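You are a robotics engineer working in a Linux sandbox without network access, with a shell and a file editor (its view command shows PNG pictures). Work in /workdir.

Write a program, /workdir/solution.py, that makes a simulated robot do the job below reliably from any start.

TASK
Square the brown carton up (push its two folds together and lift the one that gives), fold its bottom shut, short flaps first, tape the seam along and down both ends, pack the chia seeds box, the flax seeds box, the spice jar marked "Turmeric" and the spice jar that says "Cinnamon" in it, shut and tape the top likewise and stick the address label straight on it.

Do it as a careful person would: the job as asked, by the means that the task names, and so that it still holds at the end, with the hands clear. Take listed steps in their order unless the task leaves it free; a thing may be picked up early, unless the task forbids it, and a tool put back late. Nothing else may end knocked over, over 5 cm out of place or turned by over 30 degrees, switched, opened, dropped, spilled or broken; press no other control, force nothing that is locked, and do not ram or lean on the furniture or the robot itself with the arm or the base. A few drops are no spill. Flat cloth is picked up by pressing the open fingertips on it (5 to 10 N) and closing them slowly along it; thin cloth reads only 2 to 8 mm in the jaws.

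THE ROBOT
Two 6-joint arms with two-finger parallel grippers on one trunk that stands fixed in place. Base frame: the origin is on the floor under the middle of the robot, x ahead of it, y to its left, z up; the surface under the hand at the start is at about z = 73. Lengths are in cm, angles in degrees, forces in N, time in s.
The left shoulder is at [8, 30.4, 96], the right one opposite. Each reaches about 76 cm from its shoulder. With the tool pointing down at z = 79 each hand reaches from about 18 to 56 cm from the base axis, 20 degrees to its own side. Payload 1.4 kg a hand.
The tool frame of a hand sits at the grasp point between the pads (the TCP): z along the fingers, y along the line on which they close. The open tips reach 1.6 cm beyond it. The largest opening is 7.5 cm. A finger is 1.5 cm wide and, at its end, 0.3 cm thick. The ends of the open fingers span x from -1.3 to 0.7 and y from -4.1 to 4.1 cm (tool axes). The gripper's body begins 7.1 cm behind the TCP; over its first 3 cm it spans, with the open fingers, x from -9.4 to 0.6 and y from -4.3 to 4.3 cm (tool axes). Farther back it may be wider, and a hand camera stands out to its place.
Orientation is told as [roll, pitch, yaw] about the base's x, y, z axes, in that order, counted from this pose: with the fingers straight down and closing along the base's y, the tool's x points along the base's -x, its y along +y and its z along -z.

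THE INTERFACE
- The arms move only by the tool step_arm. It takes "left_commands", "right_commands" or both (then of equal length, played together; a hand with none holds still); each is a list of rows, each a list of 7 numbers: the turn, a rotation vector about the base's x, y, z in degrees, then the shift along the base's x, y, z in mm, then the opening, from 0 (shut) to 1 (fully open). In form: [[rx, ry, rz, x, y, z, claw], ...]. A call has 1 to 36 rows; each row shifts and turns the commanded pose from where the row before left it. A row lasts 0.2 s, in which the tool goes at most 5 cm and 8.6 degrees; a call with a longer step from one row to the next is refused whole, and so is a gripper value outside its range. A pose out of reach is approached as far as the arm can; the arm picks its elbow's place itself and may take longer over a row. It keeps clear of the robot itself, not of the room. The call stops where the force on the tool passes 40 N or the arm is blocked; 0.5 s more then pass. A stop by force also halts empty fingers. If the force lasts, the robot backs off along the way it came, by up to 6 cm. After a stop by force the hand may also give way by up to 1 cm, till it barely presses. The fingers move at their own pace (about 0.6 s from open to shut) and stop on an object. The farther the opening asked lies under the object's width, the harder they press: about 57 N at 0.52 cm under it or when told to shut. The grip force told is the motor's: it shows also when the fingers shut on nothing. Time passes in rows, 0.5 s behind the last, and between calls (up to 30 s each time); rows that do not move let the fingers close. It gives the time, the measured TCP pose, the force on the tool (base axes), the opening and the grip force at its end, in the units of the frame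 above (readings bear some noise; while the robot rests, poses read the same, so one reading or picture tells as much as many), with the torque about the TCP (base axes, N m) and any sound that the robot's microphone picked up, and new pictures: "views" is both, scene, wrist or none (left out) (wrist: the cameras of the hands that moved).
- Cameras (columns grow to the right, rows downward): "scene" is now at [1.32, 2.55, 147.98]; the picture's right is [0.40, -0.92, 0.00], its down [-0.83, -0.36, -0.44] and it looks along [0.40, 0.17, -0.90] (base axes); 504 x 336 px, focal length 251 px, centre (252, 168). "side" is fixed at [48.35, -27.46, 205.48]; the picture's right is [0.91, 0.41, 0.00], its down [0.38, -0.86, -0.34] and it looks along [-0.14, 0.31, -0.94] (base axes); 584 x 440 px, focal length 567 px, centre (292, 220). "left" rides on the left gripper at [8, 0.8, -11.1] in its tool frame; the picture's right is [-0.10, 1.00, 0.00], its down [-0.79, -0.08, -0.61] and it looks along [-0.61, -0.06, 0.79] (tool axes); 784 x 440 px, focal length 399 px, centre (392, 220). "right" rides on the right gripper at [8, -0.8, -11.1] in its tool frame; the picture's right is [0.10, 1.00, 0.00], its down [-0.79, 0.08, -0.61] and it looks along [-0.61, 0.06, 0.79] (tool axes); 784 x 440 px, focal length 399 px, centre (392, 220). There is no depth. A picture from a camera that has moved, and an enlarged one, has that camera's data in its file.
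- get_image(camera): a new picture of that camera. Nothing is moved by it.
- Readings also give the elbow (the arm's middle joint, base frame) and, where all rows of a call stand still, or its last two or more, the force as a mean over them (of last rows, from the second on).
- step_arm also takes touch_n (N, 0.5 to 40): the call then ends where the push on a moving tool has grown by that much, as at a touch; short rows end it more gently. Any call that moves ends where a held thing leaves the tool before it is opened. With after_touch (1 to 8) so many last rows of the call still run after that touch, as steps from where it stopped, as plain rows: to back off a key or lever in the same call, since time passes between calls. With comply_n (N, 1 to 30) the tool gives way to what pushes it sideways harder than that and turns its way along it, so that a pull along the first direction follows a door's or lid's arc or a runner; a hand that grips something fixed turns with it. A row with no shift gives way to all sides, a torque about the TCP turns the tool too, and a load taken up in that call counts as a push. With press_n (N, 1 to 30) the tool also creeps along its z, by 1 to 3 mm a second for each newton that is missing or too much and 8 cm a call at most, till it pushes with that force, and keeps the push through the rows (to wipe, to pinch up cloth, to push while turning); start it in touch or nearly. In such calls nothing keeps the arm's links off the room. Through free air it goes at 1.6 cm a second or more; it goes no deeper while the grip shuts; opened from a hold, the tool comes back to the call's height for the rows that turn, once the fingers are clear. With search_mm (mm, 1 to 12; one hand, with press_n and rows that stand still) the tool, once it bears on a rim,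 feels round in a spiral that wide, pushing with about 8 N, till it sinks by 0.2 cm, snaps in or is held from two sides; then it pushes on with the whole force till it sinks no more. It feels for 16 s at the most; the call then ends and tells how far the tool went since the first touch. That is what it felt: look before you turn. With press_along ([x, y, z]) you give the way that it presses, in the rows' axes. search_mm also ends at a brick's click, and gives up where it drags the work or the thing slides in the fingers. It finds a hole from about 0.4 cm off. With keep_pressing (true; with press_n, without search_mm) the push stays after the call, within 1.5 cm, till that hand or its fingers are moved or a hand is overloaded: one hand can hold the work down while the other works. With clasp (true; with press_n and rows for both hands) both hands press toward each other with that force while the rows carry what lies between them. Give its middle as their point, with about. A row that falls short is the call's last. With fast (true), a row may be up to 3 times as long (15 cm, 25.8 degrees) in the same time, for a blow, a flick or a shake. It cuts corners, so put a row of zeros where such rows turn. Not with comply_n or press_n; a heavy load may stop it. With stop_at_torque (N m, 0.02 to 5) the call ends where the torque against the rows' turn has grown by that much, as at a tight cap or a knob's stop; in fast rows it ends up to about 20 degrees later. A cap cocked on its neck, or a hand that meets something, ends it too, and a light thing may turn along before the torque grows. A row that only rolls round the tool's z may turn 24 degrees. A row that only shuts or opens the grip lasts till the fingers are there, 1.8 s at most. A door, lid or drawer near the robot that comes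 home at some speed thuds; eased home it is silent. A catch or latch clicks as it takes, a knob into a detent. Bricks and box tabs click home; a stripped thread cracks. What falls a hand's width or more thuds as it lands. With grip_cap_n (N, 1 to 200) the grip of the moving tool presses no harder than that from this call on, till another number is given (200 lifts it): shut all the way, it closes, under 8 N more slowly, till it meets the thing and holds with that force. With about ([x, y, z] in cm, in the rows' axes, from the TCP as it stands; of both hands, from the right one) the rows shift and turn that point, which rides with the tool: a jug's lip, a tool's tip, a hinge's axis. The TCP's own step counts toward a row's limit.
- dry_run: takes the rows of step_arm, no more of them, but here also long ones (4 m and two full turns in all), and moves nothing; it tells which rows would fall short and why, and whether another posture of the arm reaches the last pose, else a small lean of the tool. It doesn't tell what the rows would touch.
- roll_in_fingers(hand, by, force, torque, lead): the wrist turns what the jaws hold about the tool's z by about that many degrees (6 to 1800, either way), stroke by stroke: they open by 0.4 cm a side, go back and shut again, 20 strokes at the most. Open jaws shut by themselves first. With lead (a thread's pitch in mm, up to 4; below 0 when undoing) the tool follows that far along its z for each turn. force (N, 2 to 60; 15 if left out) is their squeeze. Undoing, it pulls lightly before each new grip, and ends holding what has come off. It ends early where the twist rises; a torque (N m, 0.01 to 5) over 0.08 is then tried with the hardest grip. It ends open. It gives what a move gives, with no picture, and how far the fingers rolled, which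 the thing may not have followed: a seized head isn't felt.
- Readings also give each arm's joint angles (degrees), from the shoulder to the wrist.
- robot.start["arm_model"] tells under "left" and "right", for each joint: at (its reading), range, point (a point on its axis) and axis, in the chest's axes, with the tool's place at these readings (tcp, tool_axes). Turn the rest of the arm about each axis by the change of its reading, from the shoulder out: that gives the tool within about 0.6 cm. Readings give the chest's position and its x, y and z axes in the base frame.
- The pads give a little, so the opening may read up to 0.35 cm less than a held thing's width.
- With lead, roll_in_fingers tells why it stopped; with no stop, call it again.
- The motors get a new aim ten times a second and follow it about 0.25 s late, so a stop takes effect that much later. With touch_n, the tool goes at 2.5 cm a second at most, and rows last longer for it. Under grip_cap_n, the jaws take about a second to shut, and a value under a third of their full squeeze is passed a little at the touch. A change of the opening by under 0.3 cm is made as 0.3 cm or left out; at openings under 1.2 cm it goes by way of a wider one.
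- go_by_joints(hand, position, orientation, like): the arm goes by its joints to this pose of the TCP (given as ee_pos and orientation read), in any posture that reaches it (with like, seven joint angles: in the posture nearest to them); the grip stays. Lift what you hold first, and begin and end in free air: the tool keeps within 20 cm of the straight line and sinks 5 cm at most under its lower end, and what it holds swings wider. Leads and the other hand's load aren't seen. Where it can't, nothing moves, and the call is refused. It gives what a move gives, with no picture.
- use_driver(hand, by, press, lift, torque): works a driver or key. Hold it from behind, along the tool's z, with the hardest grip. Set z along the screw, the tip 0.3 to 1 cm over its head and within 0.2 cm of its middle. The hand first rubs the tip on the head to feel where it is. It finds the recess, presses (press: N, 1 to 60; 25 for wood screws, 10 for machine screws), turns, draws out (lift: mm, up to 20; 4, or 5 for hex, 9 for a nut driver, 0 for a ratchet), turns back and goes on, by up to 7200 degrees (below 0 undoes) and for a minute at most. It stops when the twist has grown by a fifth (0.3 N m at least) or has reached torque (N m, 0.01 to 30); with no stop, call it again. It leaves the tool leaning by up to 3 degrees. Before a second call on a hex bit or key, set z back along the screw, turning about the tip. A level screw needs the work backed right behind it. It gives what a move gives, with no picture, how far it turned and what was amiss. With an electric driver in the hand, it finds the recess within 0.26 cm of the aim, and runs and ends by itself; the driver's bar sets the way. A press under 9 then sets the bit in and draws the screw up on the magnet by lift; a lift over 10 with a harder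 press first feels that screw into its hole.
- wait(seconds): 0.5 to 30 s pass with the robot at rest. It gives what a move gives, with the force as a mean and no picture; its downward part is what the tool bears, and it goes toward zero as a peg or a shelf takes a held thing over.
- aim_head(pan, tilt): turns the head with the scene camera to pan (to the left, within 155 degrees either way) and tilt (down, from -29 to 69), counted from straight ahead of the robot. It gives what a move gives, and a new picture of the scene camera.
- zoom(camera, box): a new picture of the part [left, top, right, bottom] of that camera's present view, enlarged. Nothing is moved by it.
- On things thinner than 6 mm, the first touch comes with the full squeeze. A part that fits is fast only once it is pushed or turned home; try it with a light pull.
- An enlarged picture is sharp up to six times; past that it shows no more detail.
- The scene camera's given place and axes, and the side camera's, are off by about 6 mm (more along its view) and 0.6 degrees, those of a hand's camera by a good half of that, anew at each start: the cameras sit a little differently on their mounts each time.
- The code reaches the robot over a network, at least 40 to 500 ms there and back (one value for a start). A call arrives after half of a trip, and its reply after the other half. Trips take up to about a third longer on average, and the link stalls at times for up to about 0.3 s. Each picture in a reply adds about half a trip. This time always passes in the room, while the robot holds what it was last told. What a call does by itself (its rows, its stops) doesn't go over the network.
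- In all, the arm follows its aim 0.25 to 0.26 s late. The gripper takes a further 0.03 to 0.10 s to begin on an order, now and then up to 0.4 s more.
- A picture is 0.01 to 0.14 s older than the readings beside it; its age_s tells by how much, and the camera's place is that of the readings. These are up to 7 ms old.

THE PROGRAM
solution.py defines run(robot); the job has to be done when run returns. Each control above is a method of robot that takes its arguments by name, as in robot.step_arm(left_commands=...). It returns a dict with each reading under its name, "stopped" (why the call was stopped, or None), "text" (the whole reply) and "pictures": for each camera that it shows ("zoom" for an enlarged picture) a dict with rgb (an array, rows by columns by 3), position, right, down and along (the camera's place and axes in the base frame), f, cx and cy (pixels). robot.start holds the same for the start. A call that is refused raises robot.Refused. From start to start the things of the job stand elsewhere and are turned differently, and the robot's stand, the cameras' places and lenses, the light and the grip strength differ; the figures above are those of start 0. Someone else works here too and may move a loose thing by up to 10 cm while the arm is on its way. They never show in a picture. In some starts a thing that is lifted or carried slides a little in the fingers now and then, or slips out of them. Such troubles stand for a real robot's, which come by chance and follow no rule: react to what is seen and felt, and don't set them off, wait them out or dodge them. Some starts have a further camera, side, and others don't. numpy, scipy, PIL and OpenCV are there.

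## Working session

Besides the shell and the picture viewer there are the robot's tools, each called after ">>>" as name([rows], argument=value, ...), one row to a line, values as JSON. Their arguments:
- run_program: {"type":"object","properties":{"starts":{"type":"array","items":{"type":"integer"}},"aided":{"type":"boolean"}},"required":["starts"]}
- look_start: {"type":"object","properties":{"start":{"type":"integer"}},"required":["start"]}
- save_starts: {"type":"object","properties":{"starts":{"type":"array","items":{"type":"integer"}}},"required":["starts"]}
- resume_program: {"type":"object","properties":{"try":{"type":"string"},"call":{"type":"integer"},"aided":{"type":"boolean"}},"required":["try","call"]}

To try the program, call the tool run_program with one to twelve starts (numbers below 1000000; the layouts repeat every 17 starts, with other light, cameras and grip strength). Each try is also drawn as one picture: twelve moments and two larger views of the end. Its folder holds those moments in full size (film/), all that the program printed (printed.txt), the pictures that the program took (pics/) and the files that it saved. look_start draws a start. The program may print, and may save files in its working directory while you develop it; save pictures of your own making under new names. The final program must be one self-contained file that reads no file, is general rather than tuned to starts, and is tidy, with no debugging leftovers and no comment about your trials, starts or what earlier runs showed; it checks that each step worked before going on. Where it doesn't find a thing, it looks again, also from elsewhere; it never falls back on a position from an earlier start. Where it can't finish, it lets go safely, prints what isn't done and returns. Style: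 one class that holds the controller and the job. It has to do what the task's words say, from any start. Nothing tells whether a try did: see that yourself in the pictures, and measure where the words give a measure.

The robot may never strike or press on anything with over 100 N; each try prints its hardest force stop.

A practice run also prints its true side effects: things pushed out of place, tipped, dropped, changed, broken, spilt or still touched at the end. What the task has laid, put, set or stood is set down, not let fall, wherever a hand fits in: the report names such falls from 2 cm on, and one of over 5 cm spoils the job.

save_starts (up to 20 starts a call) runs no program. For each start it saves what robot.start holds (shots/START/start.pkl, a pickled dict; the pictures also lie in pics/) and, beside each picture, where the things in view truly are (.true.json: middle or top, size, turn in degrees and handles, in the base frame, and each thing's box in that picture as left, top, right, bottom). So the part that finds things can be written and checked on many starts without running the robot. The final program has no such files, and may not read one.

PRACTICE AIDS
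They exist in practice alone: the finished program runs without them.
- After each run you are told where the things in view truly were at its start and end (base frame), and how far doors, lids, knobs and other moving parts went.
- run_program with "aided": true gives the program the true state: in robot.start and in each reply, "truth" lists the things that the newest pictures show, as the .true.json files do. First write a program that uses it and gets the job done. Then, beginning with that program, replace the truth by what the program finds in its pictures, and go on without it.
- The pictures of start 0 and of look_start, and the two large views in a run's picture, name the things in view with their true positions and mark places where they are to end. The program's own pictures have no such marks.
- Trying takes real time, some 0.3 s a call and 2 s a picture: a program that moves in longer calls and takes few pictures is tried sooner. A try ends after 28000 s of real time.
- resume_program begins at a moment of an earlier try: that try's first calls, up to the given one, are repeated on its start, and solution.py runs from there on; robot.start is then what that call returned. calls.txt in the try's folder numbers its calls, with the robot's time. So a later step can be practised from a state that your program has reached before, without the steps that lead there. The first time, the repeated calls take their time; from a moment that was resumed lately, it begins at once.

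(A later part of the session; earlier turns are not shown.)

```bash
cd /workdir && cat runs/070_start32/log.txt | cut -c1-200 | sed -n 1,200p
```

```text
   cal 0.05 [-0.19 -0.14 -1.08  0.41 -0.21 -0.07] []
   cal 0.05 [-0.05 -0.18 -1.09  0.41 -0.32  0.01] [-0.02  0.    0.01  0.  ]
[66] 00looktablover t=169 real=280 cpu=39
   confirm carton 0.38 671
   confirm carton 0.52 264
   pinned 0.10 0.18
  m q=0.35 at [ 50.7 -15.8  79.8] yaw -87.7 skew 19 up [0. 0. 0. 0.] [106]  C=[49.9, -15.8, 73.2] yaw -87.0 tilt 0
   confirm carton 0.32 699
  m q=0.39 at [ 50.9 -16.   79.8] yaw -86.8 skew 91 up [-0. -0.  0.  0.] [119]  C=[50.1, -16.0, 73.2] yaw -86.0 tilt 0 rightW=91
[119] 01squaup t=358 real=477 cpu=46
   confirm carton 0.37 728
  m q=0.34 at [ 43.4 -15.5  84.3] yaw -86.5 skew 88 up [-0. -2. -2. -0.] [132]  C=[35.7, -16.0, 84.4] yaw -85.0 tilt 90 rightW=87
[132] 02stanbottup t=395 real=514 cpu=49
   confirm carton 0.36 945
  m q=0.38 at [ 43.4 -15.4  84.3] yaw -85.7 skew 88 up [-0. 64. -5. 65.] [145]  C=[35.9, -16.0, 84.4] yaw -85.0 tilt 90 rightB=65
[145] 03foldshorbottflap t=439 real=551 cpu=51
   confirm carton 0.39 592
  m q=0.33 at [ 47.3 -17.8  84.3] yaw -48.8 skew 87 up [-0. 65. -5. 68.] [158]  C=[41.2, -22.1, 84.4] yaw -48.0 tilt 90
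   confirm carton 0.31 678
  m q=0.36 at [ 47.3 -18.   84.3] yaw -49.1 skew 88 up [-1. 90. 41. 88.] [177]  C=[41.1, -22.3, 84.4] yaw -48.0 tilt 90
   confirm carton 0.41 516
  m q=0.06 at [ 50.5 -15.9  84.3] yaw -52.9 skew 88 up [46. 90. 41. 88.] [191]  C=[42.5, -15.4, 84.4] yaw -86.0 tilt 90
  SEARCH q=0.34 at [ 50.1 -15.   84.3] yaw -86.3 skew 89 up [29. 90. 35. 91.] [196]  C=[42.5, -15.4, 84.4] yaw -86.0 tilt 90
[196] 04foldlongbottflap t=576 real=724 cpu=73
   confirm carton 0.34 749
  m q=0.33 at [ 47.4 -17.6  84.3] yaw -49.1 skew 90 up [25. 86. 26. 88.] [208]  C=[41.2, -22.0, 84.4] yaw -48.0 tilt 90 frontB=26
   confirm tape gun 0.64 302
   confirm tape gun 0.66 301
   gun [ 0.34 -0.2  -0.45 -0.22  0.71 -0.39] 0.49
   roll [12.69  0.05 -5.32] 
   roll [ 9.44 -0.09 -5.35] 
   roll [ 9.42  0.02 -0.82] 
   roll [11.3   0.18 -0.04] 
   roll [8.8  0.31 0.77] 
   roll [8.77 0.37 0.82] 
[243] in ['tape_shut', 'tape_seam', 'cross_edge', 'roll_tape']
   TROUBLE the roller got stuck
   flaps (np.float64(0.11), array([94., 90., 94., 91.])) (np.float64(0.11), array([ 1., 58., -1., 59.])) (np.float64(0.11), array([45., 88., 40., 87.]))
  m q=0.11 at [ 49.  -17.1  84.3] yaw -44.7 skew 90 up [95. 82. 94. 87.] [264]  C=[34.0, 0.8, 84.4] yaw -135.0 tilt 90
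  SEARCH q=0.19 at [35.5 -5.1 84.3] yaw -46.0 skew 90 up [94. 90. 94. 91.] [269]  C=[34.0, 0.8, 84.4] yaw -135.0 tilt 90
[269] in ['tape_shut', 'place_carton', 'best', 'best']
   TROUBLE found no way to move the carton
   flaps (np.float64(0.19), array([ 5., 94., -4., 87.])) (np.float64(0.19), array([ 5., 95., 27., 87.])) (np.float64(0.18), array([95., 92., 95., 90.]))
  m q=0.18 at [35.5 -5.1 84.3] yaw -46.0 skew 90 up [95. 93. 96. 91.] [282]  C=[34.0, 0.8, 84.4] yaw -135.0 tilt 90
  SEARCH q=0.25 at [40.  -4.2 84.3] yaw 44.3 skew 90 up [ 2. 95. 34. 87.] [287]  C=[34.0, 0.8, 84.4] yaw -135.0 tilt 90
   confirm carton 0.25 795
[295] in ['tape_shut', 'place_carton', 'take_flap']
   TROUBLE did not get hold of the flap
   flaps (np.float64(0.3), array([31., 85., 39., 88.])) (np.float64(0.25), array([ 1., 87., 35., 87.])) (np.float64(0.25), array([-1., 85., 35., 87.]))
   confirm carton 0.30 767
  m q=0.33 at [ 47.2 -18.   84.3] yaw 131.7 skew 90 up [26. 85. 40. 84.] [320]  C=[41.2, -22.5, 84.4] yaw -48.0 tilt 90 frontB=43
   confirm tape gun 0.67 302
   gun [ 0.34 -0.22 -0.51 -0.46  0.69 -0.46] 0.49
   roll [12.56  0.09 -5.31] 
   roll [10.17  0.06 -5.19] 
   roll [10.13  0.01 -0.75]  rip, rip
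   roll [11.37  0.14  0.08] 
   roll [8.02 0.45 1.2 ] 
   roll [7.68 0.23 1.07]  rip
   roll [2.41 0.15 1.09]  rip, rip
   roll [-7.91 -0.23  1.26]  rip, rip, rip, rip rip,
   roll [-11.08   0.26  -0.79] 
   roll [-10.51   0.2   -0.88]  rip
   roll [-10.36   0.2   -4.82]  rip
   roll [-10.27   0.36  -4.88]  snap
   roll [-13.4    0.3    4.16] 
  m q=0.25 at [ 47.4 -18.   84.3] yaw -46.9 skew 90 up [89. 84. 88. 85.] [365]  C=[41.5, -22.6, 84.4] yaw -46.0 tilt 90 frontB=90 frontT=6 rightB=90 rightW=89
   tape [-1.29 -0.54 -1.4  -0.47]
   taped [1. 1.]
[366] 05tapebott t=1074 real=1378 cpu=200
   confirm carton 0.26 666
  m q=0.36 at [ 49.6 -16.   79.8] yaw -90.4 skew 90 up [0. 0. 0. 0.] [377]  C=[48.6, -16.0, 86.5] yaw -90.0 tilt 180 frontB=90 frontT=5 leftB=90 rightB=90 rightW=89
[377] 06tipover t=1110 real=1415 cpu=202
   confirm carton 0.34 592
  m q=0.38 at [ 44.2 -13.2  78.2] yaw -100.3 skew 91 up [ 1. -1. -1.  0.] [389]  C=[49.9, -14.2, 78.0] yaw -100.0 tilt 90 backB=90 frontB=90 rightB=90 rightW=89
[389] 07stanupri t=1145 real=1447 cpu=204
   chia seeds box True right 0.31 [-0.5  -0.   -0.87] [ 45.97 -16.77  73.7 ]
   check [-0.1   0.16  5.72] 0.45 99.54
   width 3.54 [-0.1  -0.22 -0.4 ]
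   down [-0.04 -0.08 -0.22]
  m q=0.37 at [ 44.2 -13.2  78.2] yaw -100.4 skew 91 up [ 1. -1. -1.  0.] [410]  C=[49.9, -14.2, 78.0] yaw -100.0 tilt 90
[410] 08packchiaseedbox t=1193 real=1492 cpu=207
   flax seeds box True left 0.45 [-0.57 -0.   -0.82] [ 47.12 -10.27  73.7 ]
   check [-0.23  0.1   0.56] 0.35 105.71
   width 3.54 [0.15 0.06 0.22]
   down [ 0.11 -0.11  0.18]
  m q=0.35 at [ 44.1 -13.2  78.2] yaw -100.4 skew 91 up [ 1. -2. -2.  0.] [431]  C=[49.9, -14.2, 78.0] yaw -100.0 tilt 90
[431] 09packflaxseedbox t=1243 real=1542 cpu=209
   turmeric jar False left 1.00 [-0.5  -0.   -0.87] [37.  3. 73.]
   check [-0.09 -0.01 -0.05] 0.43 216.98
   width 3.83 [-0.09  0.06 -0.15]
   down [-0.05 -0.01 -0.17]
   turmeric jar 1 right 0.58 [-0.17 -0.   -0.98] [ 40.12 -15.7   73.7 ]
   check [-0.01  0.27 -0.01] 0.40 236.00
   width 3.83 [-0.1   0.03 -0.07]
   down [ 0.1   0.03 -0.09]
  m q=0.35 at [ 44.1 -13.2  78.2] yaw -100.3 skew 91 up [ 1. -2. -2.  1.] [469]  C=[49.9, -14.2, 78.0] yaw -100.0 tilt 90 rightW=89
[469] 10packturmjar t=1332 real=1630 cpu=213
   cinnamon jar False left 1.00 [-0.71 -0.   -0.71] [37.  3. 73.]
   check [-0.1  -0.01  0.02] 0.43 166.09
   width 3.86 [-0.    0.12  0.22]
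   down [ 0.17 -0.19  0.07]
   cinnamon jar 1 right 0.36 [-0.17 -0.   -0.98] [41.28 -9.21 73.7 ]
   check [0.27 0.34 0.1 ] 0.39 256.97
   width 3.80 [-0.03  0.16 -0.11]
   down [-0.03  0.04 -0.1 ]
  m q=0.35 at [ 44.1 -13.1  78.2] yaw -100.5 skew 91 up [ 2. -2. -2.  1.] [507]  C=[49.9, -14.2, 78.0] yaw -100.0 tilt 90
[507] 11packcinnjar t=1425 real=1720 cpu=217
   confirm carton 0.37 834
  m q=0.38 at [ 44.1 -13.1  78.2] yaw -100.2 skew 90 up [ 2. 59. -2. 59.] [520]  C=[49.9, -14.2, 78.0] yaw -100.0 tilt 90 rightT=59
[520] 12foldshortopflap t=1475 real=1768 cpu=220
   confirm carton 0.38 485
  m q=0.32 at [ 46.5 -18.3  78.2] yaw -51.0 skew 91 up [ 2. 60. -2. 60.] [532]  C=[50.7, -14.0, 78.0] yaw -51.0 tilt 90
   confirm carton 0.31 495
  m q=0.29 at [ 46.8 -18.5  78.2] yaw -51.5 skew 91 up [ 1. 87. 24. 90.] [552]  C=[50.8, -14.2, 78.0] yaw -51.0 tilt 90
   confirm carton 0.30 358
[562] in ['shut_long_flaps', 'fold_long_flap', 'take_flap']
   TROUBLE did not get hold of the flap
   flaps (np.float64(0.32), array([-0., 86., 24., 89.])) (np.float64(0.31), array([-0., 85., 24., 88.])) (np.float64(0.28), array([ 1., 81., 22., 62.]))
   confirm carton 0.30 374
[582] in ['shut_long_flaps', 'fold_long_flap', 'take_flap']
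   TROUBLE did not get hold of the flap
   flaps (np.float64(0.32), array([-0., 85., 24., 89.])) (np.float64(0.32), array([ 0., 86., 24., 89.])) (np.float64(0.28), array([-1., 85., -2., 88.]))
   confirm carton 0.30 350
[602] in ['shut_long_flaps', 'fold_long_flap', 'take_flap']
   TROUBLE did not get hold of the flap
   flaps (np.float64(0.31), array([ 0., 85., 24., 89.])) (np.float64(0.31), array([-0., 86., 24., 89.])) (np.float64(0.29), array([35., 84., 24., 87.]))
   confirm carton 0.31 373
[622] in ['shut_long_flaps', 'fold_long_flap', 'take_flap']
   TROUBLE did not get hold of the flap
   flaps (np.float64(0.32), array([ 0., 85., 24., 89.])) (np.float64(0.31), array([-1., 85., 24., 89.])) (np.float64(0.31), array([-0., 85., 24., 88.]))
   confirm carton 0.31 386
[642] in ['shut_long_flaps', 'fold_long_flap', 'take_flap']
   TROUBLE did not get hold of the flap
Gave up: did not get hold of the flap. Not done: fold the long top flaps, tape the top, stick the label on, put the tape gun back, take the hands away
```

```bash
cd /workdir && cat > /tmp/e.py <<'EOF'
from tools.ed import sub
sub('a_geometry.py','import math\n','import math\nimport re\n')
sub('a_geometry.py','''def grid(*ranges):''','''def with_wrench(waypoint):
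    return waypoint if isinstance(waypoint, tuple) else (waypoint, np.zeros(6))


def steps_between(frames):
    """The turns and shifts, as the controller's rows have them, that lead from each pose to the next."""
    return np.hstack([between(frames[:-1], frames[1:]), 10 * np.diff(frames[:, :3, 3], axis=0)])


def grid(*ranges):''')
sub('c_control.py','''                last, push = waypoint if isinstance(waypoint, tuple) else (waypoint, np.zeros(6))''','''                last, push = with_wrench(waypoint)''')
sub('c_control.py','''        moves = {}
        for hand, frames in targets.items():
            before = np.concatenate([self.told[hand][None], frames[:-1]])
            moves[hand] = np.hstack([between(before, frames), 10 * (frames - before)[:, :3, 3]])
''','''        moves = {hand: steps_between(np.array([self.told[hand], *frames])) for hand, frames in targets.items()}
''')
sub('c_control.py','''    def best(self, what, rating, cost=0):
        """The index of the best of the rated ways to do something."""
        if rating.max() <= -.15:
            raise Trouble('found no way to ' + what)
        merit = rating - cost + self.whim * self.random.uniform(size=len(rating))
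        return int(np.argmax(np.where(rating > min(.2, rating.max() - .05), merit, -np.inf)))
''','''    def permitted(self, ways):
        """Whether the controller, which has its own measure of the robot's bulk, would let hands follow ways."""
        rows, lead_in, length = {}, 8, max(map(len, ways.values()))
        for hand, way in ways.items():
            frames = self.commands(hand, [with_wrench(waypoint) for waypoint in (*way, *[way[-1]] * (length - len(way)))])
            approach = forward(hand, np.linspace(*inverse(hand, np.array([self.told[hand], frames[0]]))[0], lead_in))[0]
            rows[hand + '_commands'] = [[*row, .5] for row in steps_between(np.concatenate([approach, frames])).tolist()]
        short = re.findall(r'fall short: row ([\\d, ]+)', self.call('dry_run', **rows)['text'])
        return all(int(numbers.split()[-1]) < lead_in for numbers in short)

    def best(self, what, rating, cost=0, ways_of=None):
        """The index of the best of the rated ways to do something; ways_of gives the hands' ways for a dry run."""
        merit, rating = rating - cost + self.whim * self.random.uniform(size=len(rating)), rating.copy()
        for _ in range(40):
            if rating.max() <= -.15:
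                break
            index = int(np.argmax(np.where(rating > min(.2, rating.max() - .05), merit, -np.inf)))
            if ways_of is None or self.permitted(ways_of(index)):
                return index
            rating[index] = -1
        raise Trouble('found no way to ' + what)
''')
sub('c_control.py','''    def choose(self, what, hand, candidates, obstacles, cost=0, **options):
        return candidates[self.best(what, self.rate(hand, candidates, obstacles, **options), cost)]''','''    def choose(self, what, hand, candidates, obstacles, cost=0, ways_of=None, **options):
        return candidates[self.best(what, self.rate(hand, candidates, obstacles, **options), cost, ways_of)]''')
sub('i_fold.py','''    def turn_flap(self, hand, wall, way, gap, torque):
        """Pinches a flap and turns it about its crease, on which the hand presses; it is held a while to take the bend."""
        self.take_flap(hand, way, gap)
        crease = flap_frame(self.carton, wall, 0)
        at = apply(np.linalg.inv(way[2]) @ crease, apply(np.linalg.inv(crease), way[2][:3, 3])[0] * X)
        turns = [pushing(frame, -down * Z, at, -share * torque * crease[:3, 0])
                 for frame, down, share in zip(way[2:], [6] * 6 + [3, 0], [0] + [1] * 5 + [.4, 0])]
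        self.move(hand, *turns[:6])
        self.call('wait', seconds=6)
        self.move(hand, *turns[6:])
        self.leave_flap(hand, way)
''','''    def turn_flap(self, hand, wall, ways, rating, cost, gap, torque):
        """Pinches a flap and turns it about its crease, on which the hand presses; it is held a while to take the bend."""
        crease = flap_frame(self.carton, wall, 0)

        def turns(way):
            at = apply(np.linalg.inv(way[2]) @ crease, apply(np.linalg.inv(crease), way[2][:3, 3])[0] * X)
            return [pushing(frame, -down * Z, at, -share * torque * crease[:3, 0])
                    for frame, down, share in zip(way[2:], [6] * 6 + [3, 0], [0] + [1] * 5 + [.4, 0])]

        way = ways[self.best('fold a flap', rating, cost, lambda k: {hand: [*ways[k], *turns(ways[k])]})]
        self.take_flap(hand, way, gap)
        self.move(hand, *turns(way)[:6])
        self.call('wait', seconds=6)
        self.move(hand, *turns(way)[6:])
        self.leave_flap(hand, way)
''')
sub('i_fold.py','''        way = ways[self.best('tuck a short flap in', rating, abs(along) / 20 + depth / 5 + abs(lean) / 200)]
        self.turn_flap('right', wall, way, 3.2, 24)''','''        self.turn_flap('right', wall, ways, rating, abs(along) / 20 + depth / 5 + abs(lean) / 200, 3.2, 24)''')
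sub('i_fold.py','''        way = ways[self.best('fold a long flap', rating, abs(abs(lean) - 62) / 60 + depth / 4 - abs(along) / 10)]
        self.turn_flap('left', wall, way, gap, 35)''','''        self.turn_flap('left', wall, ways, rating, abs(abs(lean) - 62) / 60 + depth / 4 - abs(along) / 10, gap, 35)''')
sub('i_fold.py','''        for _ in range(3):
            if self.carton['upper'][[RIGHT, LEFT]].min() > 48:
                return
            if abs(wrap(yaw_of(self.carton['frame']) + 87, 180)) > 22:
                self.place_carton(*self.free_place(*FOLDING_PLACE))
            self.face_carton(-90)
            self.fold_short_flaps(102)
''','''        for _ in range(7):
            if self.carton['upper'][[RIGHT, LEFT]].min() > 48:
                return
            if abs(wrap(yaw_of(self.carton['frame']) + 87, 180)) > 22:
                self.place_carton(*self.free_place(*FOLDING_PLACE))
            self.face_carton(-90)
            upright = [wall for wall in (RIGHT, LEFT) if self.carton['upper'][wall] < 16]
            if upright and self.carton['lower'].min() < 80:
                self.tuck_short_flap(upright[0])
            else:
                self.fold_short_flaps(102)
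''')
sub('h_carry.py','''        way = ways[self.best('stand the carton up', rating, abs(along) / 20 + depth / 5)]''','''        way = ways[self.best('stand the carton up', rating, abs(along) / 20 + depth / 5, lambda k: {'left': ways[k]})]''') if 'def stand_up' in open('src/h_carry.py').read() else None
sub('h_carry.py','''self.best('move the carton', rating, cost)]''','''self.best('move the carton', rating, cost, lambda k: {hand: ways[k]})]''')
sub('j_tape.py','''    def hold_edge(self, other):
        """Moves the left fingertips from the seam to the far edge of the carton's top, and presses there. Returns their pose."""''','''    def hold_edge(self, gun_way):
        """Moves the left fingertips from the seam to the far edge of the carton's top, and presses there. Returns their pose."""''')
sub('j_tape.py','''        above, down = self.choose('steady the carton', 'left', ways, self.obstacles(), abs(lean - 30) / 40 + abs(place) / 15
                                  + abs(sin(roll)) / 5, opening=0, tips=4, other=other)''','''        cost = abs(lean - 30) / 40 + abs(place) / 15 + abs(sin(roll)) / 5
        above, down = self.choose('steady the carton', 'left', ways, self.obstacles(), cost,
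                                  lambda k: {'left': [pushing(ways[k, 1], -16 * Z)], 'right': gun_way},
                                  opening=0, tips=4, other=self.gun_sweep(gun_way))''')
sub('j_tape.py','''self.hold_edge(self.gun_sweep(self.roller_way(over[-1:] + along + down + cut[:1])))''','''self.hold_edge(self.roller_way(over[-1:] + along + down + cut[:2]))''')
sub('dev/wrap.py','''    def best(s, what, rating, cost=0):
        try: k = super().best(what, rating, cost)''','''    def permitted(s, ways):
        r = super().permitted(ways)
        if not r: print('x', end='')
        return r
    def best(s, what, rating, cost=0, ways_of=None):
        try: k = super().best(what, rating, cost, ways_of)''')
sub('tools/mock3.py','def measure_carton(s,*a,**k): s.park(); return 1','def check_carton(s,*a,**k): s.park()')
sub('dev/mockmore.py','Mock.check_flaps = lambda s: None\n','')
import re,glob
for f in glob.glob('src/*.py'):
    s=open(f).read()
    print(f, re.findall(r'.*carton_panels\(.*\)\.values\(\).*',s))
EOF
python3 - <<'EOF'
import sys; sys.path.insert(0,'/workdir'); exec(open('/tmp/e.py').read())
EOF
grep -n "33" runs/070_start33/log.txt | grep -i stop | cut -c1-250; grep -n -B6 -A6 STOP runs/070_start33/log.txt | cut -c1-200
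```

```text
src/f_survey.py ['        values, quality = fit_best([picture], lambda v: outline(carton_panels(lying_carton(*v, 2)).values()), guesses,', "            return outline(carton_panels(dict(self.carton, frame=change @ self.carton['frame'])).values())"]
src/j_gun.py []
src/h_carry.py ['        panels = np.concatenate([corners(panel) for panel in carton_panels(self.carton).values()])']
src/b_vision.py []
src/z_run.py []
src/a_geometry.py []
src/l_label.py []
src/i_fold.py []
src/b_models.py ['    return list(carton_panels(carton).values())']
src/e_calibrate.py ['            for panel in carton_panels(self.carton).values():']
src/j_tape.py []
src/m_job.py []
src/c_control.py []
src/d_capture.py []
src/k_pack.py []
src/g_open.py []
31-   roll [ 9.9   0.02 -0.35]  rip, rip
32-   roll [10.89  0.26 -0.09] 
33-   roll [7.42 0.75 1.2 ]  rip
34-   roll [7.13 0.54 1.06]  rip
35-   roll [2.12 0.17 1.03]  rip, rip
36-   roll [-8.26 -0.11  1.  ]  rip, rip, rip rip, rip,
37:[248] STOP ['right hand out of reach, approached as far as the arm can: row 1 (row 1: the arm would meet the other arm; short by 0.6 cm and 1.0 degrees)', "left joints allow a turn about the tool's
38-   left now [35.9, 48.6, 0.0, 65.7, 23.5, 47.6, -38.3] F [-1.5, 0.2, 14.7]
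39-   right now [74.1, -4.0, 0.0, 130.3, -14.8, 144.7, -42.0] F [0.6, -0.8, -0.2]
40-[250] in ['tape_shut', 'tape_seam', 'roll_tape', 'follow', 'send', 'send']
41-   TROUBLE an arm was stopped: out of reach
42-   flaps (np.float64(0.37), array([18., 88., 58., 87.])) (np.float64(0.37), array([21., 88., 58., 87.])) (np.float64(0.3), array([85., 90., 82., 91.]))
43-   confirm tape gun 0.72 306
--
46-   roll [ 9.96 -0.05 -5.43] 
47-   roll [ 9.91 -0.17 -0.59]  rip
48-   roll [11.12  0.07 -0.24] 
49-   roll [7.63 0.5  1.24] 
50-   roll [7.44 0.41 1.06]  rip
51-   roll [2.6  0.2  1.02]  rip, rip
52:[299] STOP ['right hand out of reach, approached as far as the arm can: row 24 (row 24: the arm would meet the other arm; short by 0.4 cm and 1.0 degrees)', "left joints allow a turn about the tool
53-   left now [35.7, 48.9, 0.0, 65.6, 22.6, 47.4, -38.3] F [-1.0, -0.1, 15.2]
54-   right now [73.0, -5.6, 0.0, 129.2, -11.8, 143.2, -40.5] F [0.2, -3.5, 0.3]
55-[301] in ['tape_shut', 'tape_seam', 'roll_tape', 'follow', 'send', 'send']
56-   TROUBLE an arm was stopped: out of reach
57-   flaps (np.float64(0.37), array([21., 88., 58., 86.])) (np.float64(0.36), array([18., 88., 58., 85.])) (np.float64(0.3), array([84., 91., 83., 89.]))
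58-   confirm tape gun 0.73 306
--
67-   roll [2.36 0.22 1.11]  rip, rip
68-   roll [-8.09 -0.29  1.09]  rip, rip, rip, rip rip,
69-   roll [-10.94   0.14  -0.85] 
70-   roll [-9.76 -0.49 -0.85]  rip
71-   roll [-9.74 -0.43 -4.53]  rip
72-   roll [-9.68 -0.13 -5.01]  snap
73:[356] STOP ['right hand out of reach, approached as far as the arm can: row 7 (row 7: the arm would meet the other arm; short by 1.2 cm and 0.0 degrees)', "left joints allow a turn about the tool's
74-   left now [35.5, 49.1, 0.0, 65.2, 23.5, 45.9, -38.5] F [-0.9, 0.3, 14.9]
75-   right now [68.9, -9.8, 0.0, 134.2, -16.4, 131.2, -27.1] F [0.2, -0.8, -6.0]
76-[358] in ['tape_shut', 'tape_seam', 'roll_tape', 'follow', 'send', 'send']
77-   TROUBLE an arm was stopped: out of reach
78-   flaps (np.float64(0.35), array([21., 88., 58., 89.])) (np.float64(0.35), array([18., 88., 58., 88.])) (np.float64(0.28), array([81., 89., 83., 90.]))
79-   confirm tape gun 0.73 303
```

```bash
cd /workdir && cat > /tmp/e.py <<'EOF'
from tools.ed import sub
sub('f_survey.py','outline(carton_panels(lying_carton(*v, 2)).values())','outline(carton_solids(lying_carton(*v, 2)))')
sub('f_survey.py',"outline(carton_panels(dict(self.carton, frame=change @ self.carton['frame'])).values())","outline(carton_solids(dict(self.carton, frame=change @ self.carton['frame'])))")
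sub('h_carry.py','carton_panels(self.carton).values()','carton_solids(self.carton)')
sub('e_calibrate.py','carton_panels(self.carton).values()','carton_solids(self.carton)')
sub('j_tape.py',"lambda k: {'left': [pushing(ways[k, 1], -16 * Z)], 'right': gun_way},","lambda k: {'left': [pushing(ways[k, 1], -16 * Z)] * len(gun_way) + [ways[k, 0]], 'right': gun_way},")
sub('j_tape.py',"""(-38, -31, -24, -17)]
""","""(-38, -31, -24, -17)]
        away = [(-end - 3, low + 1, -38, 0, 0), (-end - 3, 4, -38, 0, 0)]
""")
sub('j_tape.py','along + down + cut[:2]))','along + down + cut[:2] + away))')
sub('j_tape.py',"[(*row[:3], 0, 0), (-end - 3, low + 1, row[2], 0, 0), (-end - 3, 4, row[2], 0, 0)]","[(*row[:3], 0, 0), *away]")
EOF
PYTHONPATH=. python3 /tmp/e.py; python3 tools/mock3.py dev/allm.py 2 9 14 2>&1 | tail -20; ls runs/070_start32 runs/070_start32/film; sed -n 232,246p runs/070_start32/calls.txt
```

```text
The carton is packed, taped and labelled.
2 mock ok t=1162 cpu=15
The carton is packed, taped and labelled.
9 mock ok t=1166 cpu=17
Traceback (most recent call last):
  File "/workdir/tools/mock3.py", line 49, in <module>
    b=Mock(st); t=time.time()
  File "/workdir/tools/mock3.py", line 25, in __init__
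    o=latest(start,'overview'); s.head=o; s.park(); s.take_tone_of_wood(o); s.find_furniture(o); super().find_flat_carton(o); super().find_gun(o)
  File "/workdir/S.py", line 28, in latest
    def latest(s,name): return fetch(sorted(glob.glob(f'/workdir/runs/*_start{s}/{name}.pkl'))[-1])
                                     ~~~~~~~~~~~~~~~~~~~~~~~~~~~~~~~~~~~~~~~~~~~~~~~~~~~~~~~~~^^^^
IndexError: list index out of range
runs/070_start32:
calls.txt
end.pkl
film
film.png
log.txt
pics
printed.txt
solution.py
st_0066_00looktablover.pkl
st_0119_01squaup.pkl
st_0132_02stanbottup.pkl
st_0145_03foldshorbottflap.pkl
st_0196_04foldlongbottflap.pkl
st_0366_05tapebott.pkl
st_0377_06tipover.pkl
st_0389_07stanupri.pkl
st_0410_08packchiaseedbox.pkl
st_0431_09packflaxseedbox.pkl
st_0469_10packturmjar.pkl
st_0507_11packcinnjar.pkl
st_0520_12foldshortopflap.pkl

runs/070_start32/film:
00_0s.png
01_59s.png
02_161s.png
03_283s.png
04_397s.png
05_663s.png
06_805s.png
07_1050s.png
08_1195s.png
09_1406s.png
10_1759s.png
11_1860s.png
232 690.6 s step_arm
233 692.2 s step_arm
234 694.4 s step_arm
235 695.8 s step_arm
236 697.2 s step_arm
237 698.4 s step_arm
238 700.2 s step_arm
239 702.9 s step_arm
240 705.9 s step_arm
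241 708.7 s step_arm
242 712.3 s step_arm
243 716.9 s step_arm
244 719.3 s step_arm
245 721.7 s step_arm
246 724.1 s step_arm
```

```bash
cd /workdir && cat > dev/t1.py <<'EOF'
def run(robot):
    b = Dev(robot)
    full(b, 'now')
    for t in b.truth:
        if 'tape' in t['name']: print(t)
    print(b.hand_pose('left')[:3,3], b.hand_pose('right')[:3,3], b.reading['left_contact_force'], b.reading['right_contact_force'])
    P = [b.photo(np.array([[48, -22, 88.]]), 4)]
    for c in ('left', 'right', 'side'):
        try: P.append(b.call('get_image', camera=c)['pictures'][c])
        except Exception as e: pass
    keep('P', P)
EOF
./build dev/t1.py runs/070_start32/st_0196_04foldlongbottflap.pkl
```

```text
(no output)
```

>>> resume_program(try="070_start32", call=239, aided=true)

```text
start 32: the program ran to its end; ended at 705 s after 5 calls; force stops 0; side effects: kit gun is still touched; kit carton back is still touched; kit carton left bottom is still touched; kit carton back bottom is still touched; picture: runs/075_start32/film.png
truly, at the start (base frame, cm): brown carton middle [51.7, -17.8, 73.2], turned -101.0 degrees; chia seeds box middle [50.8, 9.1, 77.2], turned 46.0 degrees; brown carton inside top [47.6, -17.0, 79.8], turned -101.0 degrees; flax seeds box middle [58.8, 16.2, 77.2], turned 37.0 degrees; spice jar middle [56.6, 2.9, 77.0], turned 52.0 degrees; spice jar middle [64.4, 9.9, 77.0], turned 34.0 degrees; address label middle [47.9, 20.1, 81.0], turned 42.0 degrees; brown carton left bottom flap middle [44.6, -13.9, 73.8], turned to 0.0 degrees (shut 90.0, open 0.0); brown carton front bottom flap middle [43.8, -16.3, 73.2], turned to 0.0 degrees (shut 90.0, open 0.0); brown carton back bottom flap middle [41.3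, -29.0, 74.0], turned to 0.0 degrees (shut 90.0, open 0.0); brown carton right bottom flap middle [41.2, -31.5, 73.4], turned to -0.0 degrees (shut 90.0, open 0.0); brown carton left wall middle [52.2, -15.4, 73.8], turned to 2.0 degrees (shut 90.0, open 0.0); brown carton back wall middle [49.2, -30.6, 74.0], turned to 178.0 degrees (shut 90.0, open 0.0); lid middle [56.6, 2.9, 79.9], turned 52.0 degrees; brown carton left top flap middle [59.8, -16.8, 73.8], turned to 0.0 degrees (shut 90.0, open 0.0); label feeder middle [45.4, 23.0, 77.2], turned 42.0 degrees
truly, at the end (base frame, cm): brown carton middle [38.3, -23.7, 84.4], turned -48.0 degrees; chia seeds box middle [50.8, 9.1, 77.2], turned 46.0 degrees; brown carton inside top [43.2, -19.2, 88.6], turned -48.0 degrees; flax seeds box middle [58.8, 16.3, 77.2], turned 37.0 degrees; spice jar middle [56.5, 3.1, 77.0], turned 51.0 degrees; spice jar middle [64.4, 9.9, 77.0], turned 34.0 degrees; address label middle [47.9, 20.1, 81.0], turned 42.0 degrees; brown carton left bottom flap middle [39.3, -14.9, 88.8], turned to 90.0 degrees (shut 90.0, open 0.0); brown carton back bottom flap middle [46.9, -16.0, 92.0], turned to 33.0 degrees (shut 90.0, open 0.0); brown carton left wall middle [37.1, -12.5, 84.4], turned to 89.3 degrees (shut 90.0, open 0.0); red tape gun middle [57.2, -29.9, 97.4], turned 130.0 degrees; brown carton back wall middle [48.3, -14.8, 84.4], turned to 90.7 degrees (shut 90.0, open 0.0); brown carton front bottom flap middle [40.0, -22.2, 91.6], turned to 43.7 degrees (shut 90.0, open 0.0); brown carton right bottom flap middle [47.3, -23.6, 89.1], turned to 85.2 degrees (shut 90.0, open 0.0); brown carton left top flap middle [37.2, -12.5, 76.6], turned to 1.2 degrees (shut 90.0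, open 0.0); brown carton back top flap middle [48.5, -14.6, 76.3], turned to -5.1 degrees (shut 90.0, open 0.0)
truly, parts that move: brown carton left bottom flap turns from 90 (shut) to 0 (open) degrees: 0 at the start, 0 to 112.6 on the way, 90 at the end; brown carton front bottom flap turns from 90 (shut) to 0 (open) degrees: 0 at the start, -1.5 to 90.4 on the way, 43.7 at the end; brown carton back bottom flap turns from 90 (shut) to 0 (open) degrees: 0 at the start, -13.7 to 74.8 on the way, 33 at the end; brown carton right bottom flap turns from 90 (shut) to 0 (open) degrees: -0 at the start, -0 to 109.4 on the way, 85.2 at the end; brown carton left wall turns from 90 (shut) to 0 (open) degrees: 2 at the start, 2 to 135 on the way, 89.3 at the end; brown carton back wall turns from 90 (shut) to 0 (open) degrees: 178 at the start, 45 to 178 on the way, 90.7 at the end; brown carton left top flap turns from 90 (shut) to 0 (open) degrees: 0 at the start, 0 to 2.9 on the way, 1.2 at the end; brown carton front top flap turns from 90 (shut) to 0 (open) degrees: 0 at the start, -0.1 to 3.5 on the way, 0.6 at the end
now C=[38.3, -23.7, 84.4] yaw -48.0 backB=33.0 backT=-5.2 backW=90.7 frontB=43.7 leftB=90.0 leftT=1.2 leftW=89.3 rightB=85.2
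{'name': 'red tape gun', 'centre': [57.2, -29.9, 97.4], 'size': [30.7, 12.5, 5.8], 'yaw': 130.0, 'tilt': 90, 'foot_top_z': [81.4, 113.3], 'handles': [[56.8, -29.4, 106.9]]}
[ 43.46 -11.5   90.25] [ 57.46 -28.59 103.8 ] [-4.7, 6.5, 17.6] [3.1, -4.2, -3.8]
```

```bash
cd /workdir && cat > /tmp/v.py <<'EOF'
from S import *
P=fetch('runs/075_start32/P.pkl')
ims=[p['rgb'] for p in P]
print([i.shape for i in ims])
sheet([cv2.resize(i,(700,int(700*i.shape[0]/i.shape[1]))) for i in ims],2)
EOF
./py /tmp/v.py
```

```text
[(336, 504, 3), (440, 784, 3), (440, 784, 3), (440, 584, 3)]
```

View /workdir/view/a.png

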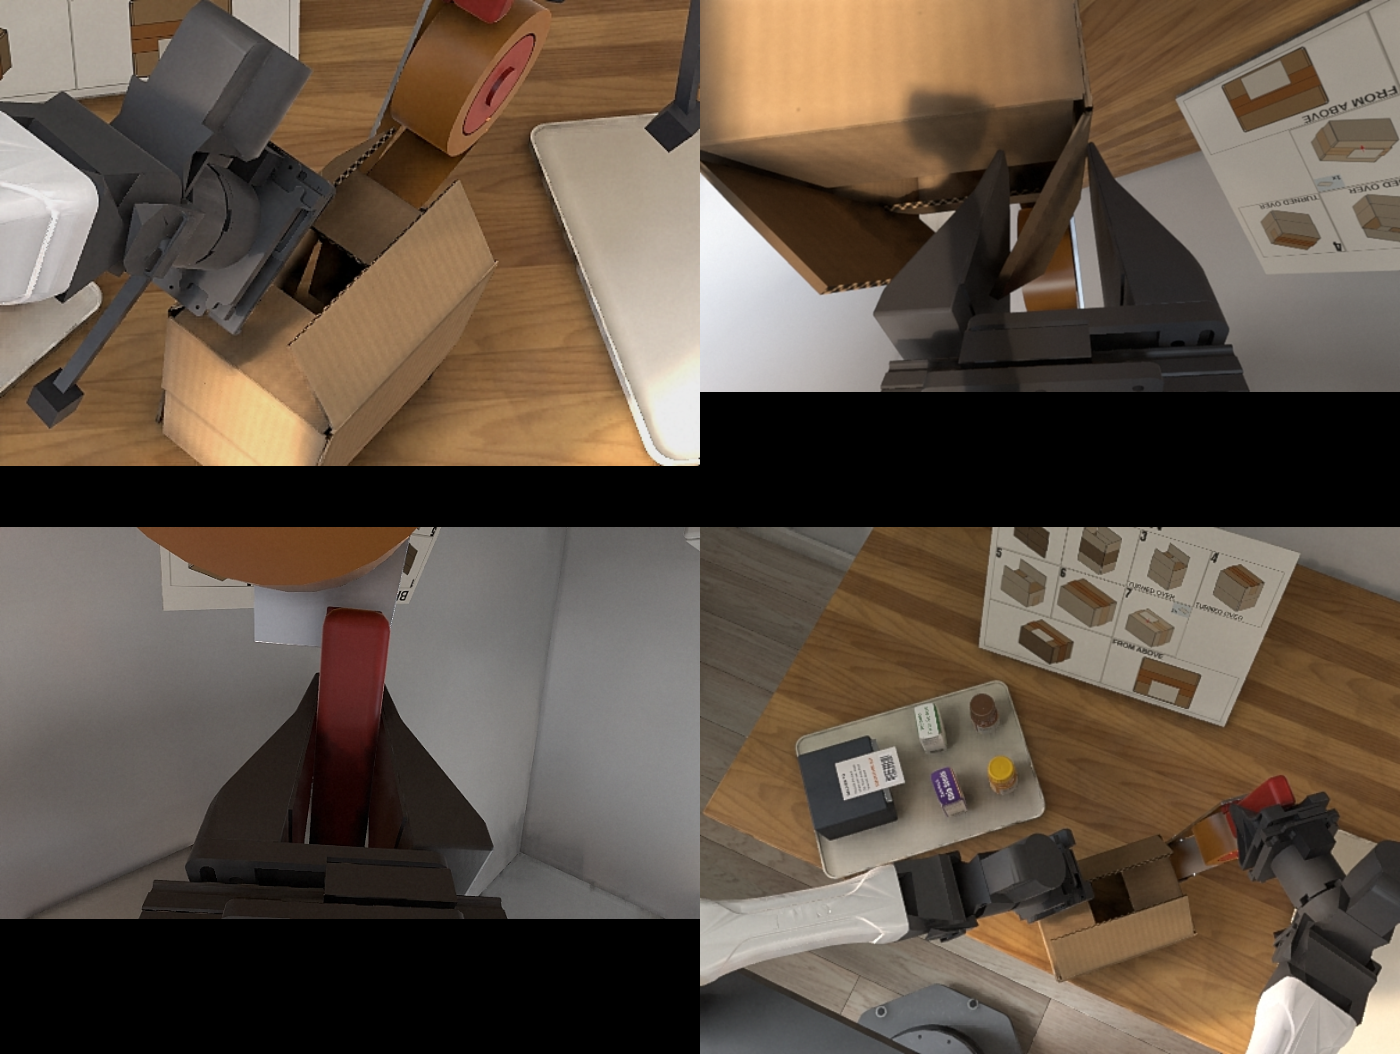

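```bash
cd /workdir && cat > dev/t1.py <<'EOF'
class D(Dev):
    P = []
    def shot(b, tag):
        full(b, tag); F = b.hand_pose('left'); A = b.aim['left'][0]
        print('   lag', F[:3,3]-A[:3,3], between(A, F), 'w', b.width('left'), 'q', b.hand_angles('left').round())
        b.P.append(b.call('get_image', camera='left')['pictures']['left']); b.P.append(b.photo(carton_top(b.carton)[None, :3, 3], 4))
    def take_flap(b, hand, way, gap):
        if b.watch:
            b.travel(hand, way[0], gap, hold=0); b.move(hand, way[1], step=1.2); b.shot('around')
            print('grip in flap frame', (np.linalg.inv(flap_frame(b.carton, FAR, b.carton['upper'][FAR])) @ way[2]).round(2)[:3])
            b.move(hand, way[2], opening=0, step=.3, hold=5, grip_cap_n=25); b.shot('gripped')
        else: super().take_flap(hand, way, gap)
    def call(b, name, **a):
        r = super().call(name, **a)
        if name == 'wait': b.shot('held')
        return r
def run(robot):
    b = D(robot); b.watch = False
    b.place_carton(*b.free_place(*TAPING_PLACE)); b.mark('placed'); b.watch = True
    try:
        for k in range(2):
            way_out = b.hold_short_flaps(); full(b, 'holding')
            b.fold_long_flap(FAR); b.move('right', *way_out); b.check_carton(flaps=(3, 8, 12, 8)); full(b, 'after')
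    finally: keep('P', b.P)
EOF
./build dev/t1.py runs/070_start32/st_0520_12foldshortopflap.pkl
```

```text
(no output)
```

>>> resume_program(try="070_start32", call=520, aided=true)

```text
start 32: the program ran to its end; ended at 1638 s after 72 calls; force stops 0; side effects: none; picture: runs/076_start32/film.png
truly, at the start (base frame, cm): brown carton middle [51.7, -17.8, 73.2], turned -101.0 degrees; chia seeds box middle [50.8, 9.1, 77.2], turned 46.0 degrees; brown carton inside top [47.6, -17.0, 79.8], turned -101.0 degrees; flax seeds box middle [58.8, 16.2, 77.2], turned 37.0 degrees; spice jar middle [56.6, 2.9, 77.0], turned 52.0 degrees; spice jar middle [64.4, 9.9, 77.0], turned 34.0 degrees; address label middle [47.9, 20.1, 81.0], turned 42.0 degrees; brown carton left bottom flap middle [44.6, -13.9, 73.8], turned to 0.0 degrees (shut 90.0, open 0.0); brown carton front bottom flap middle [43.8, -16.3, 73.2], turned to 0.0 degrees (shut 90.0, open 0.0); brown carton back bottom flap middle [41.3, -29.0, 74.0], turned to 0.0 degrees (shut 90.0, open 0.0); brown carton right bottom flap middle [41.2, -31.5, 73.4], turned to -0.0 degrees (shut 90.0, open 0.0); brown carton left wall middle [52.2, -15.4, 73.8], turned to 2.0 degrees (shut 90.0, open 0.0); brown carton back wall middle [49.2, -30.6, 74.0], turned to 178.0 degrees (shut 90.0, open 0.0); lid middle [56.6, 2.9, 79.9], turned 52.0 degrees; brown carton left top flap middle [59.8, -16.8, 73.8], turned to 0.0 degrees (shut 90.0, open 0.0); label feeder middle [45.4, 23.0, 77.2], turned 42.0 degrees
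truly, at the end (base frame, cm): brown carton middle [51.3, -14.1, 78.0], turned -50.0 degrees; chia seeds box middle [49.9, -19.1, 77.4], turned 41.0 degrees; brown carton inside top [46.2, -18.4, 73.8], turned -50.0 degrees; flax seeds box middle [45.2, -14.5, 77.4], turned 41.0 degrees; spice jar middle [44.8, -22.1, 77.1], turned -25.0 degrees; spice jar middle [41.1, -18.0, 77.2], turned -62.0 degrees; address label middle [47.9, 20.1, 81.0], turned 42.0 degrees; brown carton back top flap middle [41.2, -22.8, 86.1], turned to 1.3 degrees (shut 90.0, open 0.0); parcel fittings tray middle [53.3, -56.9, 73.4], turned -88.0 degrees; red tape gun middle [55.1, -58.3, 76.4], turned 27.0 degrees; brown carton back wall middle [41.2, -22.8, 78.0], turned to 90.7 degrees (shut 90.0, open 0.0)
truly, parts that move: brown carton left bottom flap turns from 90 (shut) to 0 (open) degrees: 0 at the start, 0 to 90.1 on the way, 89.6 at the end; brown carton front bottom flap turns from 90 (shut) to 0 (open) degrees: 0 at the start, 0 to 90.4 on the way, 90.1 at the end; brown carton back bottom flap turns from 90 (shut) to 0 (open) degrees: 0 at the start, 0 to 90.4 on the way, 90 at the end; brown carton right bottom flap turns from 90 (shut) to 0 (open) degrees: -0 at the start, -0 to 90 on the way, 89.8 at the end; brown carton left wall turns from 90 (shut) to 0 (open) degrees: 2 at the start, 2 to 89.4 on the way, 89.3 at the end; brown carton back wall turns from 90 (shut) to 0 (open) degrees: 178 at the start, 90.6 to 178 on the way, 90.7 at the end; brown carton left top flap turns from 90 (shut) to 0 (open) degrees: 0 at the start, 0 to 99.9 on the way, 86.5 at the end; brown carton right wall turns from 90 (shut) to 0 (open) degrees: 89.3 at the start, 89.2 to 89.4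 on the way, 89.3 at the end
   confirm carton 0.37 484
  m q=1.14 at [ 46.9 -18.4  78.2] yaw -49.8 skew 91 up [ 2. 58. -2. 60.] [533]  C=[51.2, -14.0, 78.0] yaw -50.0 tilt 90
[533] placed t=1509 real=51 cpu=4
holding C=[51.2, -14.0, 78.0] yaw -50.0 backB=90.1 backT=1.4 backW=90.7 frontT=1.0 leftT=94.8 leftW=89.3 rightT=94.5
around C=[51.2, -14.0, 78.0] yaw -50.0 backB=90.1 backT=1.4 backW=90.7 frontT=1.0 leftT=95.1 leftW=89.3 rightT=94.8
   lag [0.16 0.09 0.34] [ 0.28 -0.4  -0.11] w 3.19 q [ 41.  36. 117. -48.  81.  -0.]
grip in flap frame [[ 0.26  0.   -0.97  7.  ]
 [-0.   -1.    0.   -0.18]
 [-0.97  0.   -0.26  4.5 ]]
gripped C=[51.2, -14.0, 78.0] yaw -50.0 backB=90.0 backT=1.4 backW=90.7 frontT=-2.2 leftT=95.2 leftW=89.3 rightT=94.9
   lag [0.16 0.02 0.26] [ 0.23  0.   -0.07] w 0.29 q [ 41.  37. 117. -48.  81.   0.]
held C=[51.2, -14.0, 78.0] yaw -50.0 backB=90.0 backT=1.4 backW=90.7 frontT=74.5 leftT=95.5 leftW=89.3 rightT=95.1
   lag [ 0.02  0.04 -0.31] [ 0.56  0.83 -0.29] w 0.29 q [ 59.  57. 114. -75. 114. -72.]
  m q=1.15 at [ 47.2 -18.5  78.2] yaw -50.2 skew 91 up [ 1. 85. 24. 90.] [562]  C=[51.2, -14.1, 78.0] yaw -50.0 tilt 90
after C=[51.2, -14.1, 78.0] yaw -50.0 backT=1.3 backW=90.7
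holding C=[51.2, -14.1, 78.0] yaw -50.0 backB=90.0 backT=1.3 backW=90.7 frontT=40.0 leftT=96.4 leftW=89.3 rightT=96.8
around C=[51.3, -14.1, 78.0] yaw -50.0 backB=90.0 backT=1.3 backW=90.7 frontT=44.1 leftT=96.6 leftW=89.3 rightT=97.0
   lag [0.12 0.04 0.61] [-0.43 -0.36  0.43] w 2.38 q [ 48.  38. 118. -52.  94. -22.]
grip in flap frame [[ 0.26 -0.   -0.97  7.  ]
 [-0.   -1.   -0.   -0.17]
 [-0.97 -0.   -0.26  4.5 ]]
gripped C=[51.3, -14.1, 78.0] yaw -50.0 backB=90.0 backT=1.3 backW=90.7 frontT=42.7 leftT=96.6 leftW=89.3 rightT=97.0
   lag [0.13 0.19 0.18] [0.2  0.09 0.27] w 0.0 q [ 48.  38. 118. -52.  94. -22.]
held C=[51.3, -14.1, 78.0] yaw -50.0 backB=90.0 backT=1.3 backW=90.7 frontT=82.6 leftT=96.7 leftW=89.3 rightT=97.0
   lag [ 0.47  1.45 -0.38] [2.05 0.02 3.14] w 0.0 q [ 59.  57. 115. -76. 116. -74.]
  m q=1.27 at [ 47.2 -18.6  78.2] yaw -50.3 skew 92 up [ 2. 87. 45. 91.] [591]  C=[51.3, -14.1, 78.0] yaw -50.0 tilt 90
after C=[51.3, -14.1, 78.0] yaw -50.0 backT=1.3 backW=90.7
```

```bash
cd /workdir && cat > /tmp/v.py <<'EOF'
from S import *
run='076_start32'
calls=[l.split()[-1] for l in open(f'runs/{run}/calls.txt')]
print(len(calls), calls[553:563])
Z_=sorted(int(f.split('/')[-1].split('_')[0]) for f in glob.glob(f'runs/{run}/pics/*_zoom.png')); print(Z_)
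b=bot(run,533)
zi=np.cumsum([c=='zoom' for c in calls[520:]])-1
k=562-2; N=[]
while calls[k]=='zoom': N.insert(0,Z_[zi[k-520]]); k-=1
print(N); p=mosaic(run,N,b); keep('/tmp/far', p)
ims=[]
c=moved(b.carton,(.3,-.1,0),-.4)
for a in (None,24,40):
    s=dict(c,upper=np.array([1,85,a or 40,90.]))
    m=lambda v:outline(carton_solids(s))
    im=draw(p,m,[0],im=None,crop=2) if a else draw(p,m,[0],col=(0,0,0),crop=2)
    ims.append(im)
uv=project(p,np.concatenate([corners(x) for x in carton_solids(s)])); lo=np.maximum(uv.min(0)-10,0).astype(int); hi=(uv.max(0)+10).astype(int)
ims[0]=p['rgb'][lo[1]:hi[1],lo[0]:hi[0]]
sheet(ims,3,1.7)
for a in range(0,70,4):
    s=dict(c,upper=np.array([1,85,a,90.]))
    print(a, round(fit_model([p],lambda v:outline(carton_solids(moved(s,(*v[:2],0),v[2]))),[0,0,0],(.2,.2,.5),(.18,.08))[1],3),end='; ')
EOF
./py /tmp/v.py
```

```text
592 ['step_arm', 'step_arm', 'step_arm', 'step_arm', 'step_arm', 'step_arm', 'step_arm', 'zoom', 'get_image', 'get_image']
[583, 591, 603, 607, 612, 620, 632, 636, 641, 649]
[620]
0 0.271; 4 0.27; 8 0.27; 12 0.271; 16 0.271; 20 0.284; 24 0.307; 28 0.331; 32 0.332; 36 0.35; 40 0.37; 44 0.35; 48 0.334; 52 0.333; 56 0.348; 60 0.344; 64 0.338; 68 0.334; 
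```

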